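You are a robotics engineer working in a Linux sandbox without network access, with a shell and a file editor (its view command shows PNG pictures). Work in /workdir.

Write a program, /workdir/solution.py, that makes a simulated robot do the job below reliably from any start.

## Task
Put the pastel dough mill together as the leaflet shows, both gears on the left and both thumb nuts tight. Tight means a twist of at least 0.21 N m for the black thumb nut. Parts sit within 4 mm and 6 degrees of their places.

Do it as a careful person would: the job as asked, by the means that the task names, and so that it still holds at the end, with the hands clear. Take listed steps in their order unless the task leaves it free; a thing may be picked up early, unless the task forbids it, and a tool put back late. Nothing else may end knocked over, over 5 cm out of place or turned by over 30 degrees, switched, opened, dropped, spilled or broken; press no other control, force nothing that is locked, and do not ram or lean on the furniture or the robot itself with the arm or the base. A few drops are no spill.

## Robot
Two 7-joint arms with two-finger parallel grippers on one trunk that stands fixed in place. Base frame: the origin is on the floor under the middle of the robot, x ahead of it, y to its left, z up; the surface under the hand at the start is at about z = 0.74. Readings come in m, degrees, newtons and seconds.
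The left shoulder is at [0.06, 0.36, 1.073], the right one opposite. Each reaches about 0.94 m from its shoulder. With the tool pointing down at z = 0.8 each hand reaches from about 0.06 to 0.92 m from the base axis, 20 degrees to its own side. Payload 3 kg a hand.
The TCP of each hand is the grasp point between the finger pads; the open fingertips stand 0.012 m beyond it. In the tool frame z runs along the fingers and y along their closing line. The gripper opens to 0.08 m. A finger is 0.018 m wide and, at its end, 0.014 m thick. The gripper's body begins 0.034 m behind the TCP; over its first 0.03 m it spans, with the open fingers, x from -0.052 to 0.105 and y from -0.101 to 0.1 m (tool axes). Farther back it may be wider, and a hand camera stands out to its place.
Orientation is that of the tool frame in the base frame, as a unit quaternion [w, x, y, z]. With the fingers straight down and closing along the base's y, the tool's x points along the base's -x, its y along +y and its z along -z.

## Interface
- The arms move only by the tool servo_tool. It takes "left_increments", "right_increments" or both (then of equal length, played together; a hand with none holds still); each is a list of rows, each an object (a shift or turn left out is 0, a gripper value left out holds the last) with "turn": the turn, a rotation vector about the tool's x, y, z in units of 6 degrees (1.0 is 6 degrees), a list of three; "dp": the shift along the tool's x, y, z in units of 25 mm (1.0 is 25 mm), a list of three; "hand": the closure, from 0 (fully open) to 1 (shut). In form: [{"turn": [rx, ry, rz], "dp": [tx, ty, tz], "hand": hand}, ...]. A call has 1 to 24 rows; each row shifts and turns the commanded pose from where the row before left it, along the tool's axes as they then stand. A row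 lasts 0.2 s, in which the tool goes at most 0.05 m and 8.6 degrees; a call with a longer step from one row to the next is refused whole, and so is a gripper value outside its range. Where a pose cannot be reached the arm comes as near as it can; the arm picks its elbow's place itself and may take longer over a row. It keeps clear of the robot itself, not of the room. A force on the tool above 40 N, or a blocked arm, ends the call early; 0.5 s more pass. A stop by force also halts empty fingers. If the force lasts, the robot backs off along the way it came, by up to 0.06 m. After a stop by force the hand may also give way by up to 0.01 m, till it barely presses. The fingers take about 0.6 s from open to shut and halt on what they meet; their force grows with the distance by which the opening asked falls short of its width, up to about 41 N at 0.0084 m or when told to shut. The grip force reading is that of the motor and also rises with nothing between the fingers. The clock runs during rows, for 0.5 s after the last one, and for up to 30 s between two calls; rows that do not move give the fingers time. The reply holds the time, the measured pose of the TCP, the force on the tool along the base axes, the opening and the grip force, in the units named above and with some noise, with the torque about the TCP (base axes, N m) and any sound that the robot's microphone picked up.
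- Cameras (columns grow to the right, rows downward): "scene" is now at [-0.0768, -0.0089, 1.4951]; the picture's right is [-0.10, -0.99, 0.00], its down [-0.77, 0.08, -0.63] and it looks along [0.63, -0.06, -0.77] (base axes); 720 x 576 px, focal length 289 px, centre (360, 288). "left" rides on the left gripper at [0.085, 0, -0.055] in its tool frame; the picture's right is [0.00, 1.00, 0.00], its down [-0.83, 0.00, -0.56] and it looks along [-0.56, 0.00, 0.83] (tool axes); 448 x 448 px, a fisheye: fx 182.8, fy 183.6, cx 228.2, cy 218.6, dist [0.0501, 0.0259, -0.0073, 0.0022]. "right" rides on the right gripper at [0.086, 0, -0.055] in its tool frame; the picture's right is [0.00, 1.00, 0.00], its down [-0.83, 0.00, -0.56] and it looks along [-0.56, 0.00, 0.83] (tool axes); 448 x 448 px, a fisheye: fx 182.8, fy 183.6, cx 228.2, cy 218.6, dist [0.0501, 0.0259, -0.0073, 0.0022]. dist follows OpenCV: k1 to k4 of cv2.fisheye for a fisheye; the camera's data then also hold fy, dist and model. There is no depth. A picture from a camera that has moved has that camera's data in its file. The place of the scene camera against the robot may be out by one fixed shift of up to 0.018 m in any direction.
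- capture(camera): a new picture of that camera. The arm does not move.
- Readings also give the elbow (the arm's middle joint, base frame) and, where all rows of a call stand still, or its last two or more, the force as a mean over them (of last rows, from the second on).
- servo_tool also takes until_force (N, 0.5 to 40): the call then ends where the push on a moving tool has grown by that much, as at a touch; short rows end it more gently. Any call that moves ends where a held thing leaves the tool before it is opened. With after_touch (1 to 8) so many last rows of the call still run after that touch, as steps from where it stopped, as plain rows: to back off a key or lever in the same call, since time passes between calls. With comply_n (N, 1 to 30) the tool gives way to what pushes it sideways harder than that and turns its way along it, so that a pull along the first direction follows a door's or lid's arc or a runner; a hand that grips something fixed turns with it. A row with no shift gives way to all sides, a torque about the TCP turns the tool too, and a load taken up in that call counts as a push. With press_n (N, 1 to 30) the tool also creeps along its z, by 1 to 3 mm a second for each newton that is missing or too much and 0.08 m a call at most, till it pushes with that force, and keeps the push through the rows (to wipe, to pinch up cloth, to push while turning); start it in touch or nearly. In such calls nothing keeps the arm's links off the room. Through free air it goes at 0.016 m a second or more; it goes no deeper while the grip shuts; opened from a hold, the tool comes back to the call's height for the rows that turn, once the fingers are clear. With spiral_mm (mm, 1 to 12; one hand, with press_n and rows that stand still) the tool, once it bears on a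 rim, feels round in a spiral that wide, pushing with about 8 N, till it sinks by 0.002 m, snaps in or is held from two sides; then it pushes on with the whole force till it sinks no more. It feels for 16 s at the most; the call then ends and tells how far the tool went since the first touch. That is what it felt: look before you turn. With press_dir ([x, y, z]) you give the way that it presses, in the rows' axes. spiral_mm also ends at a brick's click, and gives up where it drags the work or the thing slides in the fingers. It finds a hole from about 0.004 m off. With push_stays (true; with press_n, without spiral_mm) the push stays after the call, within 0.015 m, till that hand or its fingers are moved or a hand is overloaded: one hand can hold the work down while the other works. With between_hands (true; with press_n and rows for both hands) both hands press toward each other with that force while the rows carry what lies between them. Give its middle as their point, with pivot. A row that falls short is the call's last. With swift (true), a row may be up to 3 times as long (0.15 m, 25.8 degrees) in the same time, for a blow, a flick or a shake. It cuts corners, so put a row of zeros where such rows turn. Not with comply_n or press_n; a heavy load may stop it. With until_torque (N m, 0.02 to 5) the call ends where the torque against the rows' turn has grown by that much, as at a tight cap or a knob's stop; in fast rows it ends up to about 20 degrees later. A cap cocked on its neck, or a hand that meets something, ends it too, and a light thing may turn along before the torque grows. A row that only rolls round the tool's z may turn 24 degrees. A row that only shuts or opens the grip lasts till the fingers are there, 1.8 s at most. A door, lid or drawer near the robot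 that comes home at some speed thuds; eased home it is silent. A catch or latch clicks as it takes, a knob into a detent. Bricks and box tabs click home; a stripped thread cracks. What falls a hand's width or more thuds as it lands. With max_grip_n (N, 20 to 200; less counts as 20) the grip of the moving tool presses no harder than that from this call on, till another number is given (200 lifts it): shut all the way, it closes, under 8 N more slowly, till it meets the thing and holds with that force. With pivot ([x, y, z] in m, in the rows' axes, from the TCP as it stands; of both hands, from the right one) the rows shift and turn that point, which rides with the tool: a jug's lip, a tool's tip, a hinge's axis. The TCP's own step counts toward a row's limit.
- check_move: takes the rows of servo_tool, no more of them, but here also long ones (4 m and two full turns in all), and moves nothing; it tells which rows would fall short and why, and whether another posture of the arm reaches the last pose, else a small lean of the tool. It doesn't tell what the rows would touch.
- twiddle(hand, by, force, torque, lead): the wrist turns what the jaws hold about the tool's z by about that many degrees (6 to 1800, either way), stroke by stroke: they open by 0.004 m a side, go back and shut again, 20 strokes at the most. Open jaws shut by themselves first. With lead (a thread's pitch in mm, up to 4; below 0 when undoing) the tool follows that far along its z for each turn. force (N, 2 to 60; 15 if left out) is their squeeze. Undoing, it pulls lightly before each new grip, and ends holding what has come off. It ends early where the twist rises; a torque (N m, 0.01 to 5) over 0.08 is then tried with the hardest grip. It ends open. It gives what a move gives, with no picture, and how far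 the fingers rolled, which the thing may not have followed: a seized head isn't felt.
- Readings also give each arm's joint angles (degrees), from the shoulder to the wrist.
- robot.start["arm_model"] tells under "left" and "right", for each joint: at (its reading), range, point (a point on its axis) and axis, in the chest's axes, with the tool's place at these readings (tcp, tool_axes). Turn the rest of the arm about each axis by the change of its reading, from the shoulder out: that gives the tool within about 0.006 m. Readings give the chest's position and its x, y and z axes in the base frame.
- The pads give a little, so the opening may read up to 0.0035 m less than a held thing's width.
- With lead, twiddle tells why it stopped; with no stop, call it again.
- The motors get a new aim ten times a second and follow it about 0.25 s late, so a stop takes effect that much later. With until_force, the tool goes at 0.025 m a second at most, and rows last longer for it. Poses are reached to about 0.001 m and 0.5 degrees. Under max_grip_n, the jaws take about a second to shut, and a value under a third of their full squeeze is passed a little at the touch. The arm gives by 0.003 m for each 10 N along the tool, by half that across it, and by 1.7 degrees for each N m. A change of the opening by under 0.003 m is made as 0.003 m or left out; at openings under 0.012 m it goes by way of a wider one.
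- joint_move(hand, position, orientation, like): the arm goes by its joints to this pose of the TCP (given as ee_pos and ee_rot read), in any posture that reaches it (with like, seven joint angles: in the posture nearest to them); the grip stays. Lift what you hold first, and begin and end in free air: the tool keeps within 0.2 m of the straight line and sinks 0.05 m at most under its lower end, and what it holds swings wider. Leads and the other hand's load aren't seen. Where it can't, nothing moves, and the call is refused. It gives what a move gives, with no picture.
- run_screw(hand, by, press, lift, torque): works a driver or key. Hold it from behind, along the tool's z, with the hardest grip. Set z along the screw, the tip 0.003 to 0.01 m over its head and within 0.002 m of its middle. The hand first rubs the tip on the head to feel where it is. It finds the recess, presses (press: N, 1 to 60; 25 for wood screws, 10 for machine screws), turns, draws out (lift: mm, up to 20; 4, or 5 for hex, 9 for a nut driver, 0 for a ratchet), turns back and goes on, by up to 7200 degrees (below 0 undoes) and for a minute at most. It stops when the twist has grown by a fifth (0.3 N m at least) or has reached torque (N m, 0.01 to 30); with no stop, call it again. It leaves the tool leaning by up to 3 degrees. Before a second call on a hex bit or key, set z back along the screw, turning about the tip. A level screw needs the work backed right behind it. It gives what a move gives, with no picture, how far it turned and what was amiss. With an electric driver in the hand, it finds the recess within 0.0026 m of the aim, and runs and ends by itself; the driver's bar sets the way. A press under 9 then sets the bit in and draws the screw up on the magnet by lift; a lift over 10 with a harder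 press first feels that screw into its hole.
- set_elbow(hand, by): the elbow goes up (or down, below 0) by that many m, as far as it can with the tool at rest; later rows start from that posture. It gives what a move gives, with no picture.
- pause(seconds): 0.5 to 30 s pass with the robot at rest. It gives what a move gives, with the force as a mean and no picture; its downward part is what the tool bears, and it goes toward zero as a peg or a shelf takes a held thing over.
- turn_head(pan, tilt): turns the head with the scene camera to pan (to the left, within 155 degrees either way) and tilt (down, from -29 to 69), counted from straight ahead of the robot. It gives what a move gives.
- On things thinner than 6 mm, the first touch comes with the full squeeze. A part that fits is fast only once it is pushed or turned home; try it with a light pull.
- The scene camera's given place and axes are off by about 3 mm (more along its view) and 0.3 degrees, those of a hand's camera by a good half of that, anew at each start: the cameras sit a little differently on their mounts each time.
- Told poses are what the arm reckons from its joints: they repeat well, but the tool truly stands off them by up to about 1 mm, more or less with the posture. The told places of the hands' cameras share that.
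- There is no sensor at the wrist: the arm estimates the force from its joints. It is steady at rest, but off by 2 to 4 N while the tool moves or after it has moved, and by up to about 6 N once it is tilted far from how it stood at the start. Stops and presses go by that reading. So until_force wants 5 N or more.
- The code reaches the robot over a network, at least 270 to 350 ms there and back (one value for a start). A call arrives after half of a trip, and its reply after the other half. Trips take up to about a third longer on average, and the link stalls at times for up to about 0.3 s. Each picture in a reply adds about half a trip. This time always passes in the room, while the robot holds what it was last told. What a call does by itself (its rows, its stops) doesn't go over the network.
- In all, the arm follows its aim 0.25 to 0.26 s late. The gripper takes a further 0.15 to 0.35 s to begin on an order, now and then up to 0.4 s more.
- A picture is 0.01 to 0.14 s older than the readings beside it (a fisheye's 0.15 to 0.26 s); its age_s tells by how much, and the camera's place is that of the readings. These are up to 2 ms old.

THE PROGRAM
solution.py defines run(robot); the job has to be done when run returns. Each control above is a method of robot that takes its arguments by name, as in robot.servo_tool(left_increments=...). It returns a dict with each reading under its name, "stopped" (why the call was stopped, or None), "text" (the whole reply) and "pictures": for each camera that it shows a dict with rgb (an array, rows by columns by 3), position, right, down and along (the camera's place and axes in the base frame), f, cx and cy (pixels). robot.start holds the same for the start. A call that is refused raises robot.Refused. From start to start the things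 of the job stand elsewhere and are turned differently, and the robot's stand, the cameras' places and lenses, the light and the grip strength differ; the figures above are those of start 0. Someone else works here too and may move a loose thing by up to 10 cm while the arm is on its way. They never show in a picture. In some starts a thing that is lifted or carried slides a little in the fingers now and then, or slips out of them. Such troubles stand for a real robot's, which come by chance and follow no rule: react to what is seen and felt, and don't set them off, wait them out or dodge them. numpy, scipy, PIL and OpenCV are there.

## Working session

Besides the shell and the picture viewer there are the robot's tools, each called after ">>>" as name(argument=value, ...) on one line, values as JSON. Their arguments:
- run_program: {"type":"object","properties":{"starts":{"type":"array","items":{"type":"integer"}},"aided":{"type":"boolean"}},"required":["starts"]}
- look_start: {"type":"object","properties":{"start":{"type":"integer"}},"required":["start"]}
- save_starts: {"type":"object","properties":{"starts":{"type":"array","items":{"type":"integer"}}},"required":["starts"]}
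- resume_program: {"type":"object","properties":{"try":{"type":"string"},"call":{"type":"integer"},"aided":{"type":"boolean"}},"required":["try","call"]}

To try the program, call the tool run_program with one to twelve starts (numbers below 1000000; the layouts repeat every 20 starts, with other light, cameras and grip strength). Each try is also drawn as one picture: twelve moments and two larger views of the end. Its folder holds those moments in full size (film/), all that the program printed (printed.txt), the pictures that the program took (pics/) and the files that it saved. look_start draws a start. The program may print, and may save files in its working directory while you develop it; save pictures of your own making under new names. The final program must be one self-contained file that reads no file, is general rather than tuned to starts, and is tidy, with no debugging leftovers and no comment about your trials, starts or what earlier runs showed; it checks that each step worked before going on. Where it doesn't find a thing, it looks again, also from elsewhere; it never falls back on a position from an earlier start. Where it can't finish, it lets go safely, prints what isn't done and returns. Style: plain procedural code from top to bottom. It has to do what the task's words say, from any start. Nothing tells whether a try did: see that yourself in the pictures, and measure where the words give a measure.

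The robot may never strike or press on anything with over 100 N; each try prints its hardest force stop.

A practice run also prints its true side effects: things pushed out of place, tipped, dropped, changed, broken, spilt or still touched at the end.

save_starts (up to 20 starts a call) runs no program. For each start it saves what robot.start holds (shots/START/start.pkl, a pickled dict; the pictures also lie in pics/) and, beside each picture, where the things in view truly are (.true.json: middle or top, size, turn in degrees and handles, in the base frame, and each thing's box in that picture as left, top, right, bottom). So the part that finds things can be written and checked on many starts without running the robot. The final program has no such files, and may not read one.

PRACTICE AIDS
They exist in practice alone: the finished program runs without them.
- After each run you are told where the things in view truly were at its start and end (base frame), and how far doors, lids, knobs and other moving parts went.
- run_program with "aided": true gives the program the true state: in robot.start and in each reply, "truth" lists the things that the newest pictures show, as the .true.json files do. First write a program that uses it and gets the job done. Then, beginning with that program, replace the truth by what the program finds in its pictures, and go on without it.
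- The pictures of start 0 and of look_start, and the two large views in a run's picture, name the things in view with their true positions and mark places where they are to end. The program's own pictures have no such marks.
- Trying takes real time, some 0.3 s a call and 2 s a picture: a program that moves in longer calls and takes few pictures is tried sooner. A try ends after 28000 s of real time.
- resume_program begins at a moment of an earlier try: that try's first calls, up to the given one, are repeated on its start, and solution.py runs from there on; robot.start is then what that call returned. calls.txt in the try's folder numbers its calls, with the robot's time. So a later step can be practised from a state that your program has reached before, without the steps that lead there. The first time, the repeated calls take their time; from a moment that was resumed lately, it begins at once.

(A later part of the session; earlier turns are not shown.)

```bash
cd /workdir; ls; wc -l src/*.py; cat build.sh; cat src/a_shapes.py src/b_pictures.py
```

```text
__pycache__
build.sh
dev
old
pics
runs
shots
solution.py
src
start0
viz
  225 src/a_shapes.py
  164 src/b_pictures.py
  259 src/c_matching.py
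  206 src/e_moving.py
  144 src/f_stock.py
  165 src/g_grasps.py
  230 src/h_handling.py
   78 src/i_job.py
 1471 total
#!/bin/bash
# build.sh [extra files...]  -> solution.py
cd /workdir; cat src/*.py "$@" > solution.py; python3 -m py_compile solution.py && wc -l solution.py
"""Puts the pastel dough mill together in the order of its leaflet.

Lengths are in mm and angles in degrees. Poses are 4 x 4 matrices in the robot's base frame, with z counted
from the table top. Things are found by matching their shapes to the pictures of the two hand cameras.
"""
from functools import lru_cache
from itertools import product
from types import SimpleNamespace

import cv2
import numpy as np
from scipy.spatial.transform import Rotation

TABLE = np.array([0.0, 0.0, 740.0])
X, Y, Z = np.eye(3)
S = SimpleNamespace()


# ---------------------------------------------------------------- poses

def shift(x=0.0, y=0.0, z=0.0):
    T = np.eye(4)
    T[:3, 3] = x, y, z
    return T


def turn(vector):
    """The turn about a vector by as many degrees as it is long."""
    T = np.eye(4)
    T[:3, :3] = cv2.Rodrigues(np.radians(np.array(vector, float)))[0]
    return T


def turn_of(T):
    return np.degrees(Rotation.from_matrix(T[:3, :3]).as_rotvec())


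def inv(T):
    return np.linalg.inv(T)


def carry(T, points):
    return points @ T[:3, :3].T + T[:3, 3]


def norm(v):
    return np.linalg.norm(v, axis=-1)


def angle(a, b):
    return np.degrees(np.arccos(np.clip(a @ b / norm(a) / norm(b), -1, 1)))


DOWN = turn(180 * Y)


# ---------------------------------------------------------------- shapes

GREEN, RED, GOLD, BLACK, PALE, WOOD, STEEL, BARE, HOLE, SPACE = range(10)
SIGNS = list(product((-1, 1), repeat=2))


def box(colour, xs, ys, zs):
    """A solid is (colour, the axis about which it is round, its low corner, its high corner)."""
    spans = np.array([sorted(s) if np.ndim(s) else (-s, s) for s in (xs, ys, zs)], float)
    return colour, None, spans[:, 0], spans[:, 1]


def rod(colour, axis, span, radius, centre=(0, 0)):
    spans = [(c - radius, c + radius) for c in centre]
    spans.insert(axis, span)
    return (colour, axis) + box(colour, *spans)[2:]


def block(colour, height, bridge):
    return ([box(colour, 6.5, 10.5, bridge)]
            + [box(colour, (6.5 * s, 12.5 * s), 10.5, (0, height)) for s in (-1, 1)]
            + [box(colour, (12.5 * s, 18 * s), (7.5 * t, 10.5 * t), (0, height)) for s, t in SIGNS])


def roller(end):
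    return [rod(STEEL, 0, (-61, 61), 20), rod(STEEL, 0, (-90, end), 6), rod(BLACK, 0, (-99, -90), 20)]


SHAPES = {
    'frame': [box(GREEN, 62, 115, (0, 8)), box(GOLD, (-61, -57.5), 45, (8, 24))]
    + [box(GREEN, (13.5 * s, 31.5 * s), (68.5 * t, 81.5 * t), (8, 128)) for s, t in SIGNS]
    + [box(GREEN, 13.5, (68.5 * s, 81.5 * s), (8, 40)) for s in (-1, 1)]
    + [rod(STEEL, 2, (128, 144.5), 3.7, (-22 * s, 75 * s)) for s in (-1, 1)]
    + [rod(STEEL, 2, (8, 9), 3.6, (51.3 * s, 104.7 * t)) for s, t in SIGNS],
    'leaflet': [box(PALE, 210, (0, 298), (-1, 0))]
    + [box(SPACE, 212, (13 * k, 298 - 29 * k), (-25 * k - 25, -25 * k - 1)) for k in range(7)],
    'roller rest': [box(WOOD, (69 * s, 81 * s), 62, (0, 34)) for s in (-1, 1)]
    + [box(WOOD, 69, (32 * s, 48 * s), (0, 8)) for s in (-1, 1)]
    + [box(WOOD, (69 * s, 81 * s), (y * t, (y + 9) * t), (34, 43)) for s, t in SIGNS for y in (24, 47)],
    'plate rest': [box(WOOD, (34 * s, 46 * s), 40, (0, 14)) for s in (-1, 1)] + [box(WOOD, 34, 12, (0, 4))],
    'flour pan': [box(PALE, 55, 28, (0, 1.5))]
    + [box(PALE, 55, (26.5 * s, 28 * s), (1.5, 22)) for s in (-1, 1)]
    + [box(PALE, (53.5 * s, 55 * s), 26.5, (1.5, 22)) for s in (-1, 1)],
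    'bottom bearing': block(GOLD, 22, (0, 15.5)),
    'spacer block': block(PALE, 42, (6.5, 35.5)),
    'top bearing': block(RED, 22, (6.5, 22)) + [rod(RED, 2, (22, 43), 7)],
    'plain roller': roller(87),
    'hand wheel roller': roller(96) + [rod(RED, 0, (96, 103.5), 34.5), rod(SPACE, 0, (103.5, 134), 29)],
    'top plate': [box(GREEN, 92, 29, (0, 8))]
    + [rod(HOLE, 2, (0, 8), 8.7, (75 * s, 0)) for s in (-1, 1)]
    + [rod(HOLE, 2, (0, 8), 4.5, (75 * s, 22 * s)) for s in (-1, 1)],
    'thumb nut': [rod(BLACK, 2, (0, 12), 10.5), rod(BLACK, 2, (12, 25), 15.4), rod(HOLE, 2, (0, 25), 4)],
}
ROLLERS = ('plain roller', 'hand wheel roller')
BLOCKS = ('bottom bearing', 'spacer block', 'top bearing')
PALM = [box(SPACE, 22, 101.5, (-70, -34)), box(SPACE, 32, 104, (-105, -70)), box(SPACE, (-52, -22), 16, (-80, -34))]
WRIST = [box(SPACE, (77, 108), 12, (-80, -60)), box(SPACE, (84, 103), 12, (-60, -50)),
         box(SPACE, (30, 77), 4, (-97, -71)), rod(SPACE, 2, (-130, -100), 46), rod(SPACE, 2, (-260, -130), 56)]
WRIST_JOINT = rod(SPACE, 1, (-60, 130), 52, (88, -207))


def fingers(opening):
    steps = ((0, 14, 12, -6), (0, 20, -6, -16), (4, 27, -16, -34))
    return [box(SPACE, 9, ((opening / 2 + a) * s, (opening / 2 + b) * s), (z0, z1))
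            for a, b, z0, z1 in steps for s in (-1, 1)]


def seen_solids(kind):
    return [s for s in SHAPES[kind] if s[0] < HOLE]


def inside(solids, points):
    found = np.zeros(len(points), bool)
    for _, axis, lo, hi in solids:
        u = (2 * points - lo - hi) / (hi - lo)
        found |= (np.abs(u).max(1) < 1) & (axis is None or (u * u).sum(1) - u[:, axis] ** 2 < 1)
    return found


def crossing(solid, start, way, slack=0.0):
    """At which multiples of way the lines from start enter and leave a solid."""
    _, axis, lo, hi = solid
    half = ((hi - lo) / 2 - slack).astype(way.dtype)
    start = (start - (lo + hi) / 2).astype(way.dtype)
    enter, leave = -np.inf, np.inf
    for k in range(3) if axis is None else (axis,):
        rate = 1 / (way[..., k] + 1e-9)
        middle, reach = -start[..., k] * rate, half[k] * np.abs(rate)
        enter, leave = np.maximum(enter, middle - reach), np.minimum(leave, middle + reach)
    if axis is not None:
        i, j = (axis + 1) % 3, (axis + 2) % 3
        square = way[..., i] ** 2 + way[..., j] ** 2 + 1e-12
        middle = -(start[..., i] * way[..., i] + start[..., j] * way[..., j]) / square
        gap = middle ** 2 - (start[..., i] ** 2 + start[..., j] ** 2 - half[i] ** 2) / square
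        reach = np.sign(gap) * np.sqrt(np.abs(gap))
        enter, leave = np.maximum(enter, middle - reach), np.minimum(leave, middle + reach)
    return enter, leave


def skin(solid, step):
    """Points all over the surface of a solid."""
    _, axis, lo, hi = solid
    lines = [np.linspace(-1, 1, int(np.ceil(size / step)) + 1) for size in hi - lo]
    u = np.vstack([np.stack(np.meshgrid(*[(-1, 1) if i == k else lines[i] for i in range(3)]), -1).reshape(-1, 3)
                   for k in range(3)])
    if axis is not None:
        across = np.arange(3) != axis
        u[:, across] /= np.maximum(norm(u[:, across]), 1)[:, None]
    return (lo + hi) / 2 + np.unique(u, axis=0) * (hi - lo) / 2


@lru_cache(None)
def cloud(kind, step):
    return np.vstack([skin(s, step * (3 if kind == 'leaflet' else 1)) for s in SHAPES[kind] if s[0] != HOLE])


@lru_cache(None)
def middle(kind):
    points = np.vstack([s[2:] for s in seen_solids(kind)])
    return (points.min(0) + points.max(0)) / 2


@lru_cache(None)
def extent(kind):
    return norm(np.ptp(np.vstack([s[2:] for s in seen_solids(kind)]), axis=0))


@lru_cache(None)
def creases(kind):
    """Points 1 mm apart along the sharp edges of a shape, each with the direction of its edge."""
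    found = []
    for colour, axis, lo, hi in SHAPES[kind]:
        for k in () if colour == SPACE else range(3) if axis is None else (axis,):
            way, a, b = np.roll(np.eye(3), -k, 0)
            centre, half = (lo + hi) / 2, (hi - lo) / 2
            if axis is None:
                for s, t in SIGNS:
                    points = centre + half * (s * a + t * b) + np.outer(np.arange(0.7 - half[k], half[k] - 0.5), way)
                    filled = sum(inside(seen_solids(kind), points + 0.15 * (i * a + j * b)) for i, j in SIGNS)
                    found += [np.r_[p, way] for p in points[filled % 2 == 1]]
            else:
                radius = half @ a
                for s, t in product((-1, 1), np.arange(0, 2 * np.pi, 1 / radius)):
                    out = np.cos(t) * a + np.sin(t) * b
                    point = centre + s * half * way + radius * out
                    if colour != HOLE or s > 0 or kind == 'thumb nut':
                        found.append(np.r_[point, np.cross(way, out)])
    return np.array(found)


def outline(kind, eye, stride):
    """The edge points of a shape that an eye sees, with their directions, in the shape's own frame."""
    found = [creases(kind)[::stride]]
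    for _, axis, lo, hi in seen_solids(kind):
        if axis is not None:
            way, a, b = np.roll(np.eye(3), -axis, 0)
            centre, half = (lo + hi) / 2, (hi - lo) / 2
            u, v = (eye - centre) @ a, (eye - centre) @ b
            along = np.outer(np.arange(0.7 - half[axis], half[axis] - 0.5, stride), way)
            for s in (-1, 1):
                t = np.arctan2(v, u) + s * np.arccos(min(1, half @ a / np.hypot(u, v)))
                points = centre + along + half @ a * (np.cos(t) * a + np.sin(t) * b)
                found.append(np.c_[points, np.tile(way, (len(points), 1))])
    found = np.vstack(found)
    clear = np.ones(len(found), bool)
    for solid in seen_solids(kind):
        enter, leave = crossing(solid, found[:, :3], eye - found[:, :3], 0.08)
        clear &= leave <= np.maximum(enter, 0)
    return found[clear, :3], found[clear, 3:]


# ---------------------------------------------------------------- pictures

FAR = 1e4


def grid(centre, reach, step, heights=(0,)):
    lines = [np.arange(c - r, c + r + 1e-6, step) for c, r in zip(centre, np.broadcast_to(reach, 2))]
    return np.stack(np.meshgrid(*lines, heights), -1).reshape(-1, 3).astype(float)


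def bend(lens, theta):
    return theta * np.polyval(np.r_[lens['dist'][::-1], 1].astype(theta.dtype), theta * theta)


def pixel_rays(lens):
    rows, cols = np.indices(lens['rgb'].shape[:2])
    x, y = (cols - lens['cx']) / lens['f'], (rows - lens['cy']) / lens['fy']
    radius = np.hypot(x, y) + 1e-9
    thetas = np.linspace(0, 1.6, 800)
    theta = np.interp(radius, bend(lens, thetas), thetas)
    return np.dstack([np.sin(theta) * x / radius, np.sin(theta) * y / radius, np.cos(theta)]).astype(np.float32)


def camera(view):
    return view['tool'] @ S.mount[view['hand']]


def project(view, points):
    """The pixels of points and their distances from the camera."""
    lens = view['lens']
    q = carry(inv(camera(view)).astype(points.dtype), points)
    radius = np.hypot(q[..., 0], q[..., 1]) + 1e-6
    scale = bend(lens, np.minimum(np.arctan2(radius, q[..., 2]), 1.6)) / radius
    pixels = np.stack([lens['f'] * scale * q[..., 0] + lens['cx'], lens['fy'] * scale * q[..., 1] + lens['cy']], -1)
    return pixels, np.hypot(radius, q[..., 2])


def lookup(image, pixels):
    cols = np.clip(pixels[..., 0] + 0.5, 0, image.shape[1] - 1).astype(np.int32)
    rows = np.clip(pixels[..., 1] + 0.5, 0, image.shape[0] - 1).astype(np.int32)
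    return image[rows, cols]


def render(view, solids, T):
    """For each pixel the distance to the solids at pose T, and their colour there."""
    depth = np.full(view['rays'].shape[:2], FAR, np.float32)
    colours = np.full(depth.shape, -1, np.int8)
    eye = inv(T) @ camera(view)
    lattice = np.array(list(product(np.linspace(0, 1, 4), repeat=3)))
    for solid in solids:
        pixels = project(view, carry(T, solid[2] + lattice * (solid[3] - solid[2])))[0]
        pad = 2 + 0.05 * np.ptp(pixels, axis=0)
        (x0, y0), (x1, y1) = np.maximum([pixels.min(0) - pad, pixels.max(0) + pad], 0).astype(int)
        window = np.s_[y0:y1, x0:x1]
        enter, leave = crossing(solid, eye[:3, 3], view['rays'][window] @ eye[:3, :3].T.astype(np.float32))
        hit = (enter < leave) & (enter > 0) & (enter < depth[window])
        depth[window][hit], colours[window][hit] = enter[hit], solid[0]
    return depth, colours


def grow(image, pixels):
    return cv2.dilate(image, cv2.getStructuringElement(cv2.MORPH_ELLIPSE, (2 * pixels + 1,) * 2))


def band(value, *corners):
    """Rises from 0 to 1 between the first two corners, and falls again between the last two."""
    return np.interp(value, corners, (0, 1, 1, 0)).astype(np.float32)


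def colour_maps(view):
    """How much each pixel looks like each colour, judged against the table top as this camera sees it."""
    tone = np.log(cv2.GaussianBlur(view['rgb'], (0, 0), 0.5) + 6)
    if view['hand'] not in S.table_tone:
        pixels, distance = project(view, grid((550, 0), (170, 520), 10))
        S.table_tone[view['hand']] = np.median(lookup(tone, pixels)[distance < lookup(view['free'], pixels)], axis=0)
    tone -= S.table_tone[view['hand']]
    tone = np.dstack([tone.mean(2), tone[..., 0] - tone[..., 1], tone[..., 1] - tone[..., 2]])
    near_table = (tone[..., 0] > -0.6) & (np.abs(tone[..., 1]) < 0.06) & (np.abs(tone[..., 2]) < 0.065)
    sums = np.dstack([tone, np.ones_like(tone[..., 0])]) * (near_table & (view['free'] == FAR))[..., None]
    sums = cv2.resize(cv2.GaussianBlur(sums[::4, ::4], (0, 0), 6), tone.shape[1::-1])
    light, red, yellow = np.moveaxis(tone - sums[..., :3] / (sums[..., 3:] + 0.03), -1, 0)
    grey = band(red, -0.22, -0.12, 0.08, 0.18)
    bare = band(red, -0.08, -0.04, 0.04, 0.08) * band(yellow, -0.06, -0.03, 0.05, 0.1) * band(light, -0.7, -0.4, 0.2, 0.4)
    return np.dstack([
        band(red, -9, -8, -0.26, -0.12),
        band(red, 0.3, 0.48, 8, 9),
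        band(yellow, 0.25, 0.4, 8, 9) * band(red, -0.15, 0, 0.4, 0.55),
        band(light, -9, -8, -0.6, -0.3) * grey * band(yellow + 0.15 * light, -9, -8, -0.13, -0.07),
        band(yellow, -9, -8, -0.06, -0.02) * grey * band(light, -1.0, -0.6, 8, 9),
        band(red, 0.05, 0.12, 0.3, 0.42) * band(yellow, 0.03, 0.1, 0.36, 0.5),
        1 - bare,
        bare])


def told_pose(picture):
    T = shift(*(np.array(picture['position']) * 1000 - TABLE))
    T[:3, :3] = Rotation.from_matrix(np.c_[picture['right'], picture['down'], picture['along']]).as_matrix()
    return T


def make_view(hand, picture, tool, opening):
    """A picture with the pose of its hand, with how far each pixel sees past that hand, and with its colours."""
    if hand not in S.rays:
        S.rays[hand] = pixel_rays(picture)
    rgb = cv2.GaussianBlur(picture['rgb'].astype(np.float32), (0, 0), 0.5)
    view = dict(hand=hand, lens=picture, tool=tool, rays=S.rays[hand], rgb=rgb)
    depth = render(view, PALM + fingers(opening), tool)[0]
    depth[view['rays'][..., 2] < 0.43] = depth[[0, -1]] = depth[:, [0, -1]] = 0
    view['free'] = -grow(-depth, 3)
    view['colours'] = colour_maps(view)
    return view


def among(views, things):
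    """Copies of the views in which these things hide what is behind them and account for their own colours."""
    views = [dict(view, free=view['free'].copy(), colours=view['colours'].copy()) for view in views]
    for view, thing in product(views, things):
        depth, colours = render(view, seen_solids(thing.kind), thing.pose)
        view['free'] = np.minimum(view['free'], -grow(-depth, 1))
        for colour in np.unique(colours[depth < FAR]):
            view['colours'][grow((colours == colour).astype(np.uint8), 2) > 0, colour] = np.nan
        depth = np.minimum(depth, render(view, [s for s in SHAPES[thing.kind] if s[0] == SPACE], thing.pose)[0])
        rows, cols = np.nonzero(grow((depth < FAR).astype(np.uint8), 2))
        shiny = (PALE, BLACK) * (thing.kind in ('flour pan',) + ROLLERS)
        view['colours'][rows[:, None], cols[:, None], range(BARE) if thing.kind == 'leaflet' else (STEEL,) + shiny] = np.nan
    return views


def agreement(views, points, colours):
    """How well the views show these colours at these points; where they hardly show a point, a third."""
    total = weight = 0
    for view in views:
        pixels, distance = project(view, points.astype(np.float32))
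        cols, rows = np.moveaxis(np.clip(pixels + 0.5, 0, len(view['free']) - 1).astype(np.int32), -1, 0)
        value = view['colours'][rows, cols, colours]
        share = ((distance < view['free'][rows, cols] + 3) & (value >= 0)) / distance ** 2
        total, weight = total + share * np.nan_to_num(value), weight + share
    return (total + 1e-6 / 3) / (weight + 1e-6)


def find_table(views):
    """The outline of the table top."""
    spots = grid((600, 0), (500, 800), 5)
    bare = agreement(views, spots, BARE).reshape(321, 201) > 0.65
    bare = cv2.morphologyEx(bare.astype(np.uint8), cv2.MORPH_OPEN, np.ones((5, 5)))
    _, patches, sizes, _ = cv2.connectedComponentsWithStats(bare)
    large = (patches > 0) & (sizes[patches, cv2.CC_STAT_AREA] > 1500)
    return cv2.approxPolyDP(cv2.convexHull(spots[large.ravel(), :2].astype(np.float32)), 4, True)[:, 0]


def on_table(points, margin=0.0):
    sides = np.roll(S.table, -1, 0) - S.table
    inward = sides[:, ::-1] * (-1, 1) / norm(sides)[:, None]
    return (points[..., :2] @ inward.T - (S.table * inward).sum(1)).min(-1) > margin


def blank_surroundings(view):
    """Takes the colours of floor and walls out of a view."""
    eye = camera(view)
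    ways = view['rays'] @ eye[:3, :3].T
    off = ~on_table(eye[:3, 3] + ways * (eye[2, 3] / np.maximum(-ways[..., 2:], 1e-3)), 3)
    return dict(view, colours=np.where(off[..., None], np.nan, view['colours']))
```

```bash
cd /workdir; cat src/c_matching.py src/e_moving.py
```

```text
# ---------------------------------------------------------------- matching shapes to pictures

LOOSE = (20, 20, 20, 20, 20, 20)
LEVEL = (20, 20, 0.5, 0.02, 0.02, 20)
FLAT = (20, 20, 0.05, 0.02, 0.02, 20)


def edge_points(view, kind, T):
    """The edge points of a shape in a view: places, pixels, normals, and pixels per mm along the normals."""
    eye = camera(view)[:3, 3]
    stride = max(1.5 * norm(eye - carry(T, middle(kind))) / view['lens']['f'], len(creases(kind)) / 1500, 1)
    points, ways = outline(kind, carry(inv(T), eye), round(stride))
    points, ways = carry(T, points), ways @ T[:3, :3].T
    pixels, distance = project(view, points)
    seen = distance < lookup(view['free'], pixels) + 1
    points, ways, pixels = points[seen], ways[seen], pixels[seen]
    slopes = (project(view, points[:, None] + 0.1 * np.eye(3))[0] - pixels[:, None]) * 10
    along = np.einsum('nk,nkd->nd', ways, slopes)
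    normals = along[:, ::-1] * (-1, 1) / (norm(along)[:, None] + 1e-9)
    return points, pixels, normals, np.einsum('nkd,nd->nk', slopes, normals)


def edge_profiles(view, pixels, normals, reach):
    """Steps along the normals, and at each step how steep an edge of the picture lies there and just where."""
    steps = np.arange(-reach - 0.75, reach + 0.76, 0.25)
    profile = np.zeros((len(pixels), len(steps), 3), np.float32)
    for aside in (-0.7, 0.7) if len(pixels) else ():
        at = (pixels + aside * normals[:, ::-1] * (-1, 1))[:, None] + steps[:, None] * normals[:, None]
        profile += cv2.remap(view['rgb'], at.astype(np.float32), None, cv2.INTER_CUBIC) / 2
    slope = norm(profile[:, 4:] - profile[:, :-4])
    before, here, after = slope[:, :-2], slope[:, 1:-1], slope[:, 2:]
    between = np.clip(0.5 * (before - after) / np.minimum(before + after - 2 * here, -1e-6), -1, 1)
    return here * ((here >= before) & (here > after)), steps[3:-3] + 0.25 * between


def clarity(slope):
    return np.clip((slope - 2.5) / 7, 0, 1)


def nearest_edges(view, pixels, normals, reach):
    """How far along each normal the picture has an edge, and how clear that edge is, from 0 to 1."""
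    slopes, offsets = edge_profiles(view, pixels, normals, reach)
    best = np.arange(len(pixels)), (np.sqrt(slopes) * np.exp(-0.5 * (offsets / (0.6 * reach)) ** 2)).argmax(1)
    return offsets[best], clarity(slopes[best])


def pixel_rates(points, slopes, about):
    """How far edge points move in the picture for each mm along and each degree about the axes of a pose."""
    return np.c_[slopes @ about[:3, :3], np.radians(np.cross(points - about[:3, 3], slopes) @ about[:3, :3])]


def nudged(T, step, about):
    return about @ shift(*step[:3]) @ turn(step[3:6]) @ inv(about) @ T


def spun(T, centre, yaw):
    return nudged(T, yaw * np.eye(6)[5], shift(*centre))


def sweep(kind, T, views, spans, about=None):
    """Tries all small moves within spans, along and about the axes of about, and takes the one that meets most edges."""
    about = shift(*carry(T, middle(kind))) if about is None else about
    moves = np.array(list(product(*[np.linspace(-span, span, 15) if span else [0] for span in spans])), np.float32)
    merit = -norm(moves / (np.array(spans) + 1e-9))
    for view in views:
        points, pixels, normals, slopes = (a[::1 + len(a) // 300] for a in edge_points(view, kind, T))
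        if len(points) > 10:
            offsets = moves @ pixel_rates(points, slopes, about).T.astype(np.float32)
            reach = min(np.ceil(np.abs(offsets).max()) + 2, 30)
            edges = np.sqrt(np.clip(edge_profiles(view, pixels, normals, reach)[0] - 2.5, 0, 25) / 25)
            edges = cv2.filter2D(edges, -1, np.exp(-np.linspace(-2, 2, 17) ** 2 * 150 / (50 + reach ** 2))[None])
            columns = np.clip((offsets + reach) * 4 + 0.5, 0, edges.shape[1] - 1).astype(np.int32)
            merit = merit + np.minimum(edges, 1)[np.arange(len(points)), columns].sum(1)
    return nudged(T, moves[merit.argmax()].astype(float), about)


def fit(kind, T, views, spread, reaches=(3, 2, 1.5, 1.5), about=None, mounts=False):
    """Moves a shape till its edges lie on those in the views. spread tells how far it may shift along and turn
    about the axes of the pose about. With mounts, the cameras' seats on the hands are corrected too."""
    about = shift(*carry(T, middle(kind))) if about is None else about
    firmness = 1 / np.r_[spread, [2, 2, 2, 0.3, 0.3, 0.3] * 2] ** 2
    moved = np.zeros(18)
    for reach in reaches:
        matrix, pull = np.diag(firmness), -firmness * moved
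        for view in views:
            points, pixels, normals, slopes = edge_points(view, kind, T)
            offset, clear = nearest_edges(view, pixels, normals, reach)
            seat = -pixel_rates(points, slopes, camera(view)) * mounts
            rates = np.c_[pixel_rates(points, slopes, about), seat * (view['hand'] == 'left'), seat * (view['hand'] == 'right')]
            weighted = rates.T * clear / (1 + (offset / (0.3 * reach)) ** 2)
            matrix, pull = matrix + weighted @ rates, pull + weighted @ offset
        step = np.linalg.solve(matrix, pull)
        moved += step
        T = nudged(T, step, about)
        for hand, k in (('left', 6), ('right', 12)) if mounts else ():
            S.mount[hand] = S.mount[hand] @ shift(*step[k:k + 3]) @ turn(step[k + 3:k + 6])
    return T


def grades(kind, T, views):
    """How well a shape at T matches the views, each from 0 to 1: its colours, its edges, the edges seen on it."""
    sums = np.zeros((4, 2))
    for view in views:
        depth, colours = render(view, seen_solids(kind), T)
        x, y, w, h = cv2.boundingRect((depth < view['free']).astype(np.uint8))
        if w < 2 or h < 2:
            continue
        corner = np.maximum((x - 5, y - 5), 0)
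        window = np.s_[corner[1]:y + h + 5, corner[0]:x + w + 5]
        depth, colours, free, maps = depth[window], colours[window], view['free'][window], view['colours'][window]
        for colour in np.unique(colours[depth < free]):
            mask = ((depth < free) & (colours == colour)).astype(np.uint8)
            rim = (grow(mask, 4) > grow(mask, 1)) & (depth == FAR) & (free > grow(depth * mask, 4))
            for k, values in enumerate((maps[..., colour][mask > 0], maps[..., colour][rim])):
                sums[k] += np.array([np.nansum(values), np.sum(values >= 0)]) * (0.1 if colour == STEEL else 1)
        _, pixels, normals, _ = edge_points(view, kind, T)
        offset, clear = nearest_edges(view, pixels, normals, 1.5)
        sums[2] += np.sum(clear * np.exp(-(offset / 0.8) ** 2)), len(pixels)
        drawn = np.zeros(depth.shape, np.uint8)
        drawn[tuple(lookup(np.dstack(np.indices(depth.shape)), pixels - corner).T)] = 1
        slope = np.hypot(*[norm(cv2.Sobel(view['rgb'][window], -1, i, 1 - i)) / 8 for i in (0, 1)])
        slope = np.clip(slope - 2.5, 0, 12) * grow((depth < free).astype(np.uint8), 1)
        sums[3] += np.sum(slope * cv2.dilate(drawn, np.ones((3, 3)))), np.sum(slope)
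    on, around, edges, explained = sums[:, 0] / (sums[:, 1] + (20, 5, 10, 200))
    return np.array([on - around, edges, explained])


def grade(kind, T, views):
    return grades(kind, T, views) @ (0.4, 0.45, 0.15)


@lru_cache(None)
def marks(kind):
    """Some points just under the surface of a shape for each of its colours, the most telling colour first."""
    if kind == 'leaflet':
        foot = np.r_[np.linspace(-204, 204, 16), [-204, 204] * 4][:, None] * X
        return {PALE: foot + 5 * Y, BARE: np.r_[foot[:16] + (0, -10, 8), foot[16:] * 1.09]}
    found = {}
    for colour, axis, lo, hi in sorted(seen_solids(kind), key=lambda solid: solid[0]):
        inset = np.minimum((hi - lo) * 0.3, 2)
        found.setdefault(colour, []).append(skin((colour, axis, lo + inset, hi - inset), 3))
    chosen = {}
    for colour, groups in found.items():
        points = np.vstack(groups)
        gaps, chosen[colour] = norm(points - points.mean(0)), []
        for _ in range(48 // len(found)):
            chosen[colour].append(points[gaps.argmax()])
            gaps = np.minimum(gaps, norm(points - chosen[colour][-1]))
    return {colour: np.array(points) for colour, points in chosen.items()}


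def resting(kind, T):
    """The pose T moved up or down till the shape stands on the table."""
    return shift(z=-carry(T, cloud(kind, 4.0))[:, 2].min()) @ T


@lru_cache(None)
def ways_to_lie(kind, fallen):
    """The poses in which a thing can lie, apart from its yaw and its place on the table."""
    on_end, on_side, on_head = turn(90 * Y), turn(90 * X), turn(180 * Y)
    turns = {'bottom bearing': [on_end, on_side, on_head], 'spacer block': [on_end, on_side],
             'top bearing': [on_end, on_side, turn(125 * Y), turn(100 * X), on_head], 'thumb nut': [on_side, on_head],
             'flour pan': [on_end, on_side, on_head]}.get(kind, []) * fallen
    if kind == 'leaflet':
        return [shift(z=5) @ turn(61 * X)]
    return [resting(kind, T) for T in [turn(-4.3 * (kind == 'hand wheel roller') * Y)] + turns]


def ways_to_be_propped(kind, fallen):
    """The poses in which a long part can lie on its rest, or with one end or one side on something."""
    if kind not in ROLLERS + ('top plate',):
        return []
    tilts = [7 * Y, 14 * X] if kind == 'top plate' else [7 * Y, -11 * Y, 16 * Y, -20 * Y]
    return [shift(z=14 if kind == 'top plate' else 40)] + [resting(kind, turn(tilt)) for tilt in tilts * fallen]


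def colour_merit(kind, views, poses):
    """For an array of poses, how well the colours in the views agree with a shape there."""
    groups = marks(kind)
    points = np.vstack(list(groups.values()))
    placed = points @ np.swapaxes(poses[..., :3, :3], -1, -2) + poses[..., None, :3, 3]
    seen = agreement(views, placed, np.repeat(list(groups), len(points) // len(groups)))
    return seen.reshape(seen.shape[:-1] + (len(groups), -1)).mean(-1).prod(-1)


def climb(kind, views, T, size):
    """Slides and turns a shape to where its colours agree best."""
    for step in (12, 8, 6, 4, 4, 3, 2, 2, 1, 1)[3 * (size < 100):]:
        centre = shift(*carry(T, middle(kind)))
        turned = [centre @ turn(yaw * step * 60 / size * Z) @ inv(centre) @ T for yaw in (0, -1, 1, -2, 2)]
        poses = np.array([shift(x * step, y * step) @ A for x, y, A in product((0, -1, 1), (0, -1, 1), turned)])
        T = poses[colour_merit(kind, views, poses).argmax()]
    return T


def guesses(kind, views, spots, fallen, count):
    """The likeliest poses of a thing by its colours alone. spots are places on which it may lie."""
    colour, anchor = next((c, (p.min(0) + p.max(0)) / 2) for c, p in marks(kind).items())
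    size = extent(kind)
    yaws = {'frame': np.arange(-24, 25, 4), 'leaflet': np.arange(-130, -49, 5), 'thumb nut': np.arange(0, 180, 20)}
    yaws = yaws.get(kind, np.arange(0, 360, 6 if size > 100 else 20))
    found = []
    for lying in ways_to_lie(kind, fallen) + ways_to_be_propped(kind, fallen):
        lying = shift(*-carry(lying, anchor)[:2]) @ lying
        likely = agreement(views, spots + carry(lying, anchor), colour)
        if kind == 'leaflet':
            likely *= agreement(views, spots - 20 * X, BARE) > 0.5
        places = spots[likely > max(0.35, 0.5 * likely.max())]
        if not len(places):
            continue
        places = places[np.random.default_rng(0).permutation(len(places))[:1000 if kind == 'frame' else 250]]
        poses = np.array([shift(*place) for place in places])[:, None] @ [turn(yaw * Z) @ lying for yaw in yaws]
        poses, kept = poses.reshape(-1, 4, 4), []
        for T in poses[np.argsort(-colour_merit(kind, views, poses))[:200]]:
            if len(kept) < count and all(apart(kind, T, other) > 0.15 * size for other in kept):
                kept.append(T)
        found += [climb(kind, views, T, size) for T in kept]
    merits = [colour_merit(kind, views, T) for T in found]
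    return [T for T, merit in zip(found, merits) if merit > 0.7 * max(merits)]


def alike(kind):
    """The turns of a shape that leave it as it was."""
    if kind == 'thumb nut':
        return [turn(yaw * Z) for yaw in range(0, 360, 15)]
    if kind in ('frame', 'leaflet') + ROLLERS:
        return [np.eye(4)]
    turns = [np.eye(4), turn(180 * Z)]
    return turns + [T @ shift(z=42) @ turn(180 * X) for T in turns if kind == 'spacer block']


def apart(kind, A, B):
    """How far the points of a shape at pose A lie from their like at pose B."""
    points = np.vstack(list(marks(kind).values()))
    if kind in ROLLERS:
        points = points * X
    return min(norm(carry(A @ T, points) - carry(B, points)).max() for T in alike(kind))


def settle(kind, T, views):
    """Fits a shape that lies on something level, from up to some mm off."""
    T = sweep(kind, T, views, (9, 9, 0, 0, 0, min(20, 1200 / extent(kind))))
    return fit(kind, T, views, FLAT)


def best_match(kind, poses, views):
    """The grade and the pose of the best fit that starts from one of these poses."""
    if not poses:
        return 0, None
    T = max([settle(kind, T, views) for T in poses], key=lambda T: grade(kind, T, views))
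    if kind == 'frame':
        return grade(kind, T, views), T
    level = fit(kind, T, views, LEVEL, (1.5, 1.5))
    tipped = fit(kind, T, views, LOOSE, (4, 3, 2, 2, 1.5, 1.5))
    if grade(kind, tipped, views) > grade(kind, level, views) + (0 if kind in ROLLERS else 0.05):
        level = tipped
    return grade(kind, level, views), level


# ---------------------------------------------------------------- moving the arms

SIDE = {'left': 1, 'right': -1}
OTHER = {'left': 'right', 'right': 'left'}
MAP_CORNER, MAP_CELL, MAP_SIZE = np.array([0.0, -900.0]), 1.5, (800, 1200)
MOST_STRAIN = 5


class Setback(Exception):
    """A step did not go as planned."""


def tool(hand):
    T = shift(*(np.array(S.read[hand + '_ee_pos']) * 1000 - TABLE))
    T[:3, :3] = Rotation.from_quat(np.roll(S.read[hand + '_ee_rot'], -1)).as_matrix()
    return T


def opening(hand):
    return S.read[hand + '_width'] * 1000


def call(name, **arguments):
    """Calls one of the robot's controls, keeps its readings and notices when the held part is gone."""
    try:
        reply = getattr(S.robot, name)(**arguments)
    except S.robot.Refused as refusal:
        raise Setback('a call was refused: %s' % refusal)
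    S.read.update(reply)
    part = S.held
    if part and ('left the tool' in (reply.get('stopped') or '') or opening(part.hand) < part.width - 5):
        part.pose, S.held, S.mishap = tool(part.hand) @ part.grip, None, True
        S.missing.append(part)
        raise Setback('the %s slipped out of the fingers' % part.kind)
    return reply


def look(hand):
    return make_view(hand, call('capture', camera=hand)['pictures'][hand], tool(hand), opening(hand))


def set_opening(hand, width):
    """Opens or shuts the fingers. Tells whether that went without a stop."""
    S.shut[hand] = width == 0
    rows = [{'hand': float(np.clip(1 - width / 80, 0, 1))}]
    return not call('servo_tool', **{hand + '_increments': rows})['stopped']


def rows_through(poses):
    steps = [inv(A) @ B for A, B in zip(poses, poses[1:])]
    return [{'dp': (T[:3, 3] / 25).tolist(), 'turn': (turn_of(T) / 6).tolist()} for T in steps]


def line(A, B, stride, swing):
    """Poses from A to B, at most stride mm and swing degrees apart."""
    way, spin = B[:3, 3] - A[:3, 3], turn_of(inv(A) @ B)
    count = max(1, int(np.ceil(max(norm(way) / stride, norm(spin) / swing))))
    return [shift(*way * k / count) @ A @ turn(spin * k / count) for k in range(1, count + 1)]


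def follow(hand, poses, **options):
    """Takes the hand through the poses. Tells whether it got to the last one."""
    poses = [tool(hand)] + poses
    for k in range(0, len(poses) - 1, 24):
        stopped = call('servo_tool', **{hand + '_increments': rows_through(poses[k:k + 25])}, **options)['stopped']
        miss = inv(poses[k:k + 25][-1]) @ tool(hand)
        if stopped or norm(miss[:3, 3]) > 10 or norm(turn_of(miss)) > 3:
            return False
    return True


def ease(hand, goal, stride=5.0):
    """Moves straight and slowly, and stops at a touch. Tells whether the hand got there."""
    return follow(hand, line(tool(hand), goal, stride, 2), until_force=9)


def map_cells(points):
    cells = np.clip((points[..., :2] - MAP_CORNER) / MAP_CELL, 0, np.array(MAP_SIZE) - 1).astype(np.int32)
    return cells[..., 0], cells[..., 1]


def height_map(things, margin):
    """The height of the highest thing within margin of each place on the table."""
    heights = np.zeros(MAP_SIZE, np.float32)
    for thing in things:
        points = carry(thing.pose, cloud(thing.kind, 2.0))
        np.maximum.at(heights, map_cells(points), points[:, 2] + 12 * (thing.kind == 'leaflet'))
    return grow(heights, max(1, round(margin / MAP_CELL)))


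def headroom(heights, points):
    return (points[:, 2] - heights[map_cells(points)]).min()


@lru_cache(None)
def hand_points(width):
    return np.vstack([skin(solid, 4) for solid in fingers(width)] + [skin(solid, 6) for solid in PALM + WRIST[:3]]
                     + [skin(solid, 12) for solid in WRIST[3:]])


@lru_cache(None)
def joint_points(play):
    return np.vstack([carry(turn(swivel * Z), skin(WRIST_JOINT, 13)) for swivel in range(-play, play + 1, 30)])


def arm_points(hand, T, width):
    """Points all over the hand at pose T and on the wrist joint behind it. That joint stands toward the elbow,
    with some play, as the arm picks the elbow's place itself."""
    wrist = carry(T, -207 * Z)
    back = np.r_[0.55 * ((60, 360 * SIDE[hand]) - wrist[:2]), 500 - wrist[2]] @ T[:3, :3]
    joint = T @ turn(np.degrees(np.arctan2(back[1], back[0])) * Z)
    return np.vstack([carry(T, hand_points(round(width))), carry(joint, joint_points(30 if T[2, 2] < -0.88 else 60))])


def polar(hand, T):
    """A tool pose as distance and bearing from the shoulder, roll from the middle of the wrist's range, height, lean."""
    x, y = T[:2, 3] - (60, 360 * SIDE[hand])
    bearing = np.degrees(np.arctan2(y, x))
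    axis = np.array([T[1, 2], -T[0, 2], 0])
    lean = axis / (norm(axis) + 1e-12) * angle(-Z, T[:3, 2])
    level = turn(-lean) @ T
    roll = np.degrees(np.arctan2(-level[1, 0], -level[0, 0])) - bearing + 45 * SIDE[hand]
    return np.r_[np.hypot(x, y), bearing, (roll + 180) % 360 - 180, T[2, 3], lean[:2]]


def from_polar(hand, radius, bearing, roll, z, lean_x=0.0, lean_y=0.0):
    x, y = radius * np.cos(np.radians(bearing)), radius * np.sin(np.radians(bearing))
    yaw = bearing + roll - 45 * SIDE[hand]
    return shift(60 + x, 360 * SIDE[hand] + y, z) @ turn((lean_x, lean_y, 0)) @ turn(yaw * Z) @ DOWN


def strain(hand, T):
    """How awkward a tool pose is for an arm: too far out, too close in, too far across the body, too near the end
    of the wrist's roll, or like one on the way to which the arm was held up."""
    radius, bearing, roll = polar(hand, T @ shift(z=-207))[:3]
    excess = np.array([(radius - 690) / 40, (400 - radius) / 45, (-bearing * SIDE[hand] - 55) / 10, (abs(roll) - 120) / 16])
    barred = any(arm == hand and norm(B[:2, 3] - T[:2, 3]) < 90 and np.trace(B[:3, :3].T @ T[:3, :3]) > 2.5
                 for arm, B in S.barred)
    return np.sum(np.maximum(excess, 0) ** 2) + MOST_STRAIN * barred


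def arc(hand, A, B, stride, swing):
    """Poses from A to B that swing round the shoulder and keep the wrist within its range."""
    a, b = polar(hand, A), polar(hand, B)
    d = b - a
    length = norm(np.r_[d[0], np.radians(d[1]) * max(a[0], b[0]), d[3]])
    count = max(1, int(np.ceil(max(length / stride, np.hypot(d[1] + d[2], norm(d[4:])) / swing))))
    return [from_polar(hand, *(a + d * k / count)) for k in range(1, count + 1)]


def paced(poses, stride, swing):
    """Rows along a finely divided path, which speed up and slow down gently and let the arm come to rest."""
    fine = [poses[0]] + [T for A, B in zip(poses, poses[1:]) for T in line(A, B, 1.5, 0.5)]
    work = np.cumsum([0] + [max(norm(B[:3, 3] - A[:3, 3]) / stride, norm(turn_of(inv(A) @ B)) / swing)
                            for A, B in zip(fine, fine[1:])])
    pace = np.ones(int(np.ceil(work[-1])) + 1)
    pace[[0, -1]] = 0.5
    marks = np.searchsorted(work, np.cumsum(pace) / pace.sum() * work[-1] - 1e-9)
    return [fine[min(k, len(fine) - 1)] for k in marks] + [fine[-1]] * 3


def travel(hand, goal):
    """Takes the hand over everything on the way, to a pose or to a safe height above it. A load goes so high that
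    the fingers would pass over it if it fell."""
    load = S.held if S.held and S.held.hand == hand else None
    heights = np.maximum(height_map(S.things, 14), 0 if load else 70)
    path = [tool(hand)] + arc(hand, tool(hand), goal, 10, 5)
    need = []
    for T in path:
        points = arm_points(hand, T, opening(hand))
        if load:
            fall = shift(z=-24 if load.kind in ROLLERS else -12)
            points = np.vstack([points, carry(fall @ T @ load.grip, cloud(load.kind, 4.0))])
        need.append(max(T[2, 3] + 16 - headroom(heights, points), 0 if load else T[2, 3]))
    order = np.arange(len(need))
    need = np.minimum(np.maximum.accumulate(need), np.maximum.accumulate(need[::-1])[::-1])
    need[0] = max(need[0], path[0][2, 3])
    need = (need - 14 * np.maximum(np.abs(order - order[:, None]) - 1, 0)).max(1)
    route = [path[0]] + [shift(z=z - T[2, 3]) @ T for z, T in zip(need, path)]
    if not follow(hand, paced(route, *((22, 6) if load else (38, 7.8)))):
        S.barred.append((hand, goal))
        raise Setback('the %s arm was held up on its way' % hand)


def within_reach(hand, poses):
    """Whether the arm can go through these poses in turn."""
    poses = [tool(hand)] + poses
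    path = poses[:1] + [T for A, B in zip(poses, poses[1:]) for T in arc(hand, A, B, 250, 70)]
    try:
        return 'every row is in reach' in S.robot.check_move(**{hand + '_increments': rows_through(path)})['text']
    except S.robot.Refused:
        return False


def park(hand):
    goal = shift(400, 620 * SIDE[hand], 350) @ DOWN
    if norm(tool(hand)[:3, 3] - goal[:3, 3]) > 30:
        travel(hand, goal)


def look_from(hand, T):
    park(OTHER[hand])
    travel(hand, T)
    return look(hand)
```

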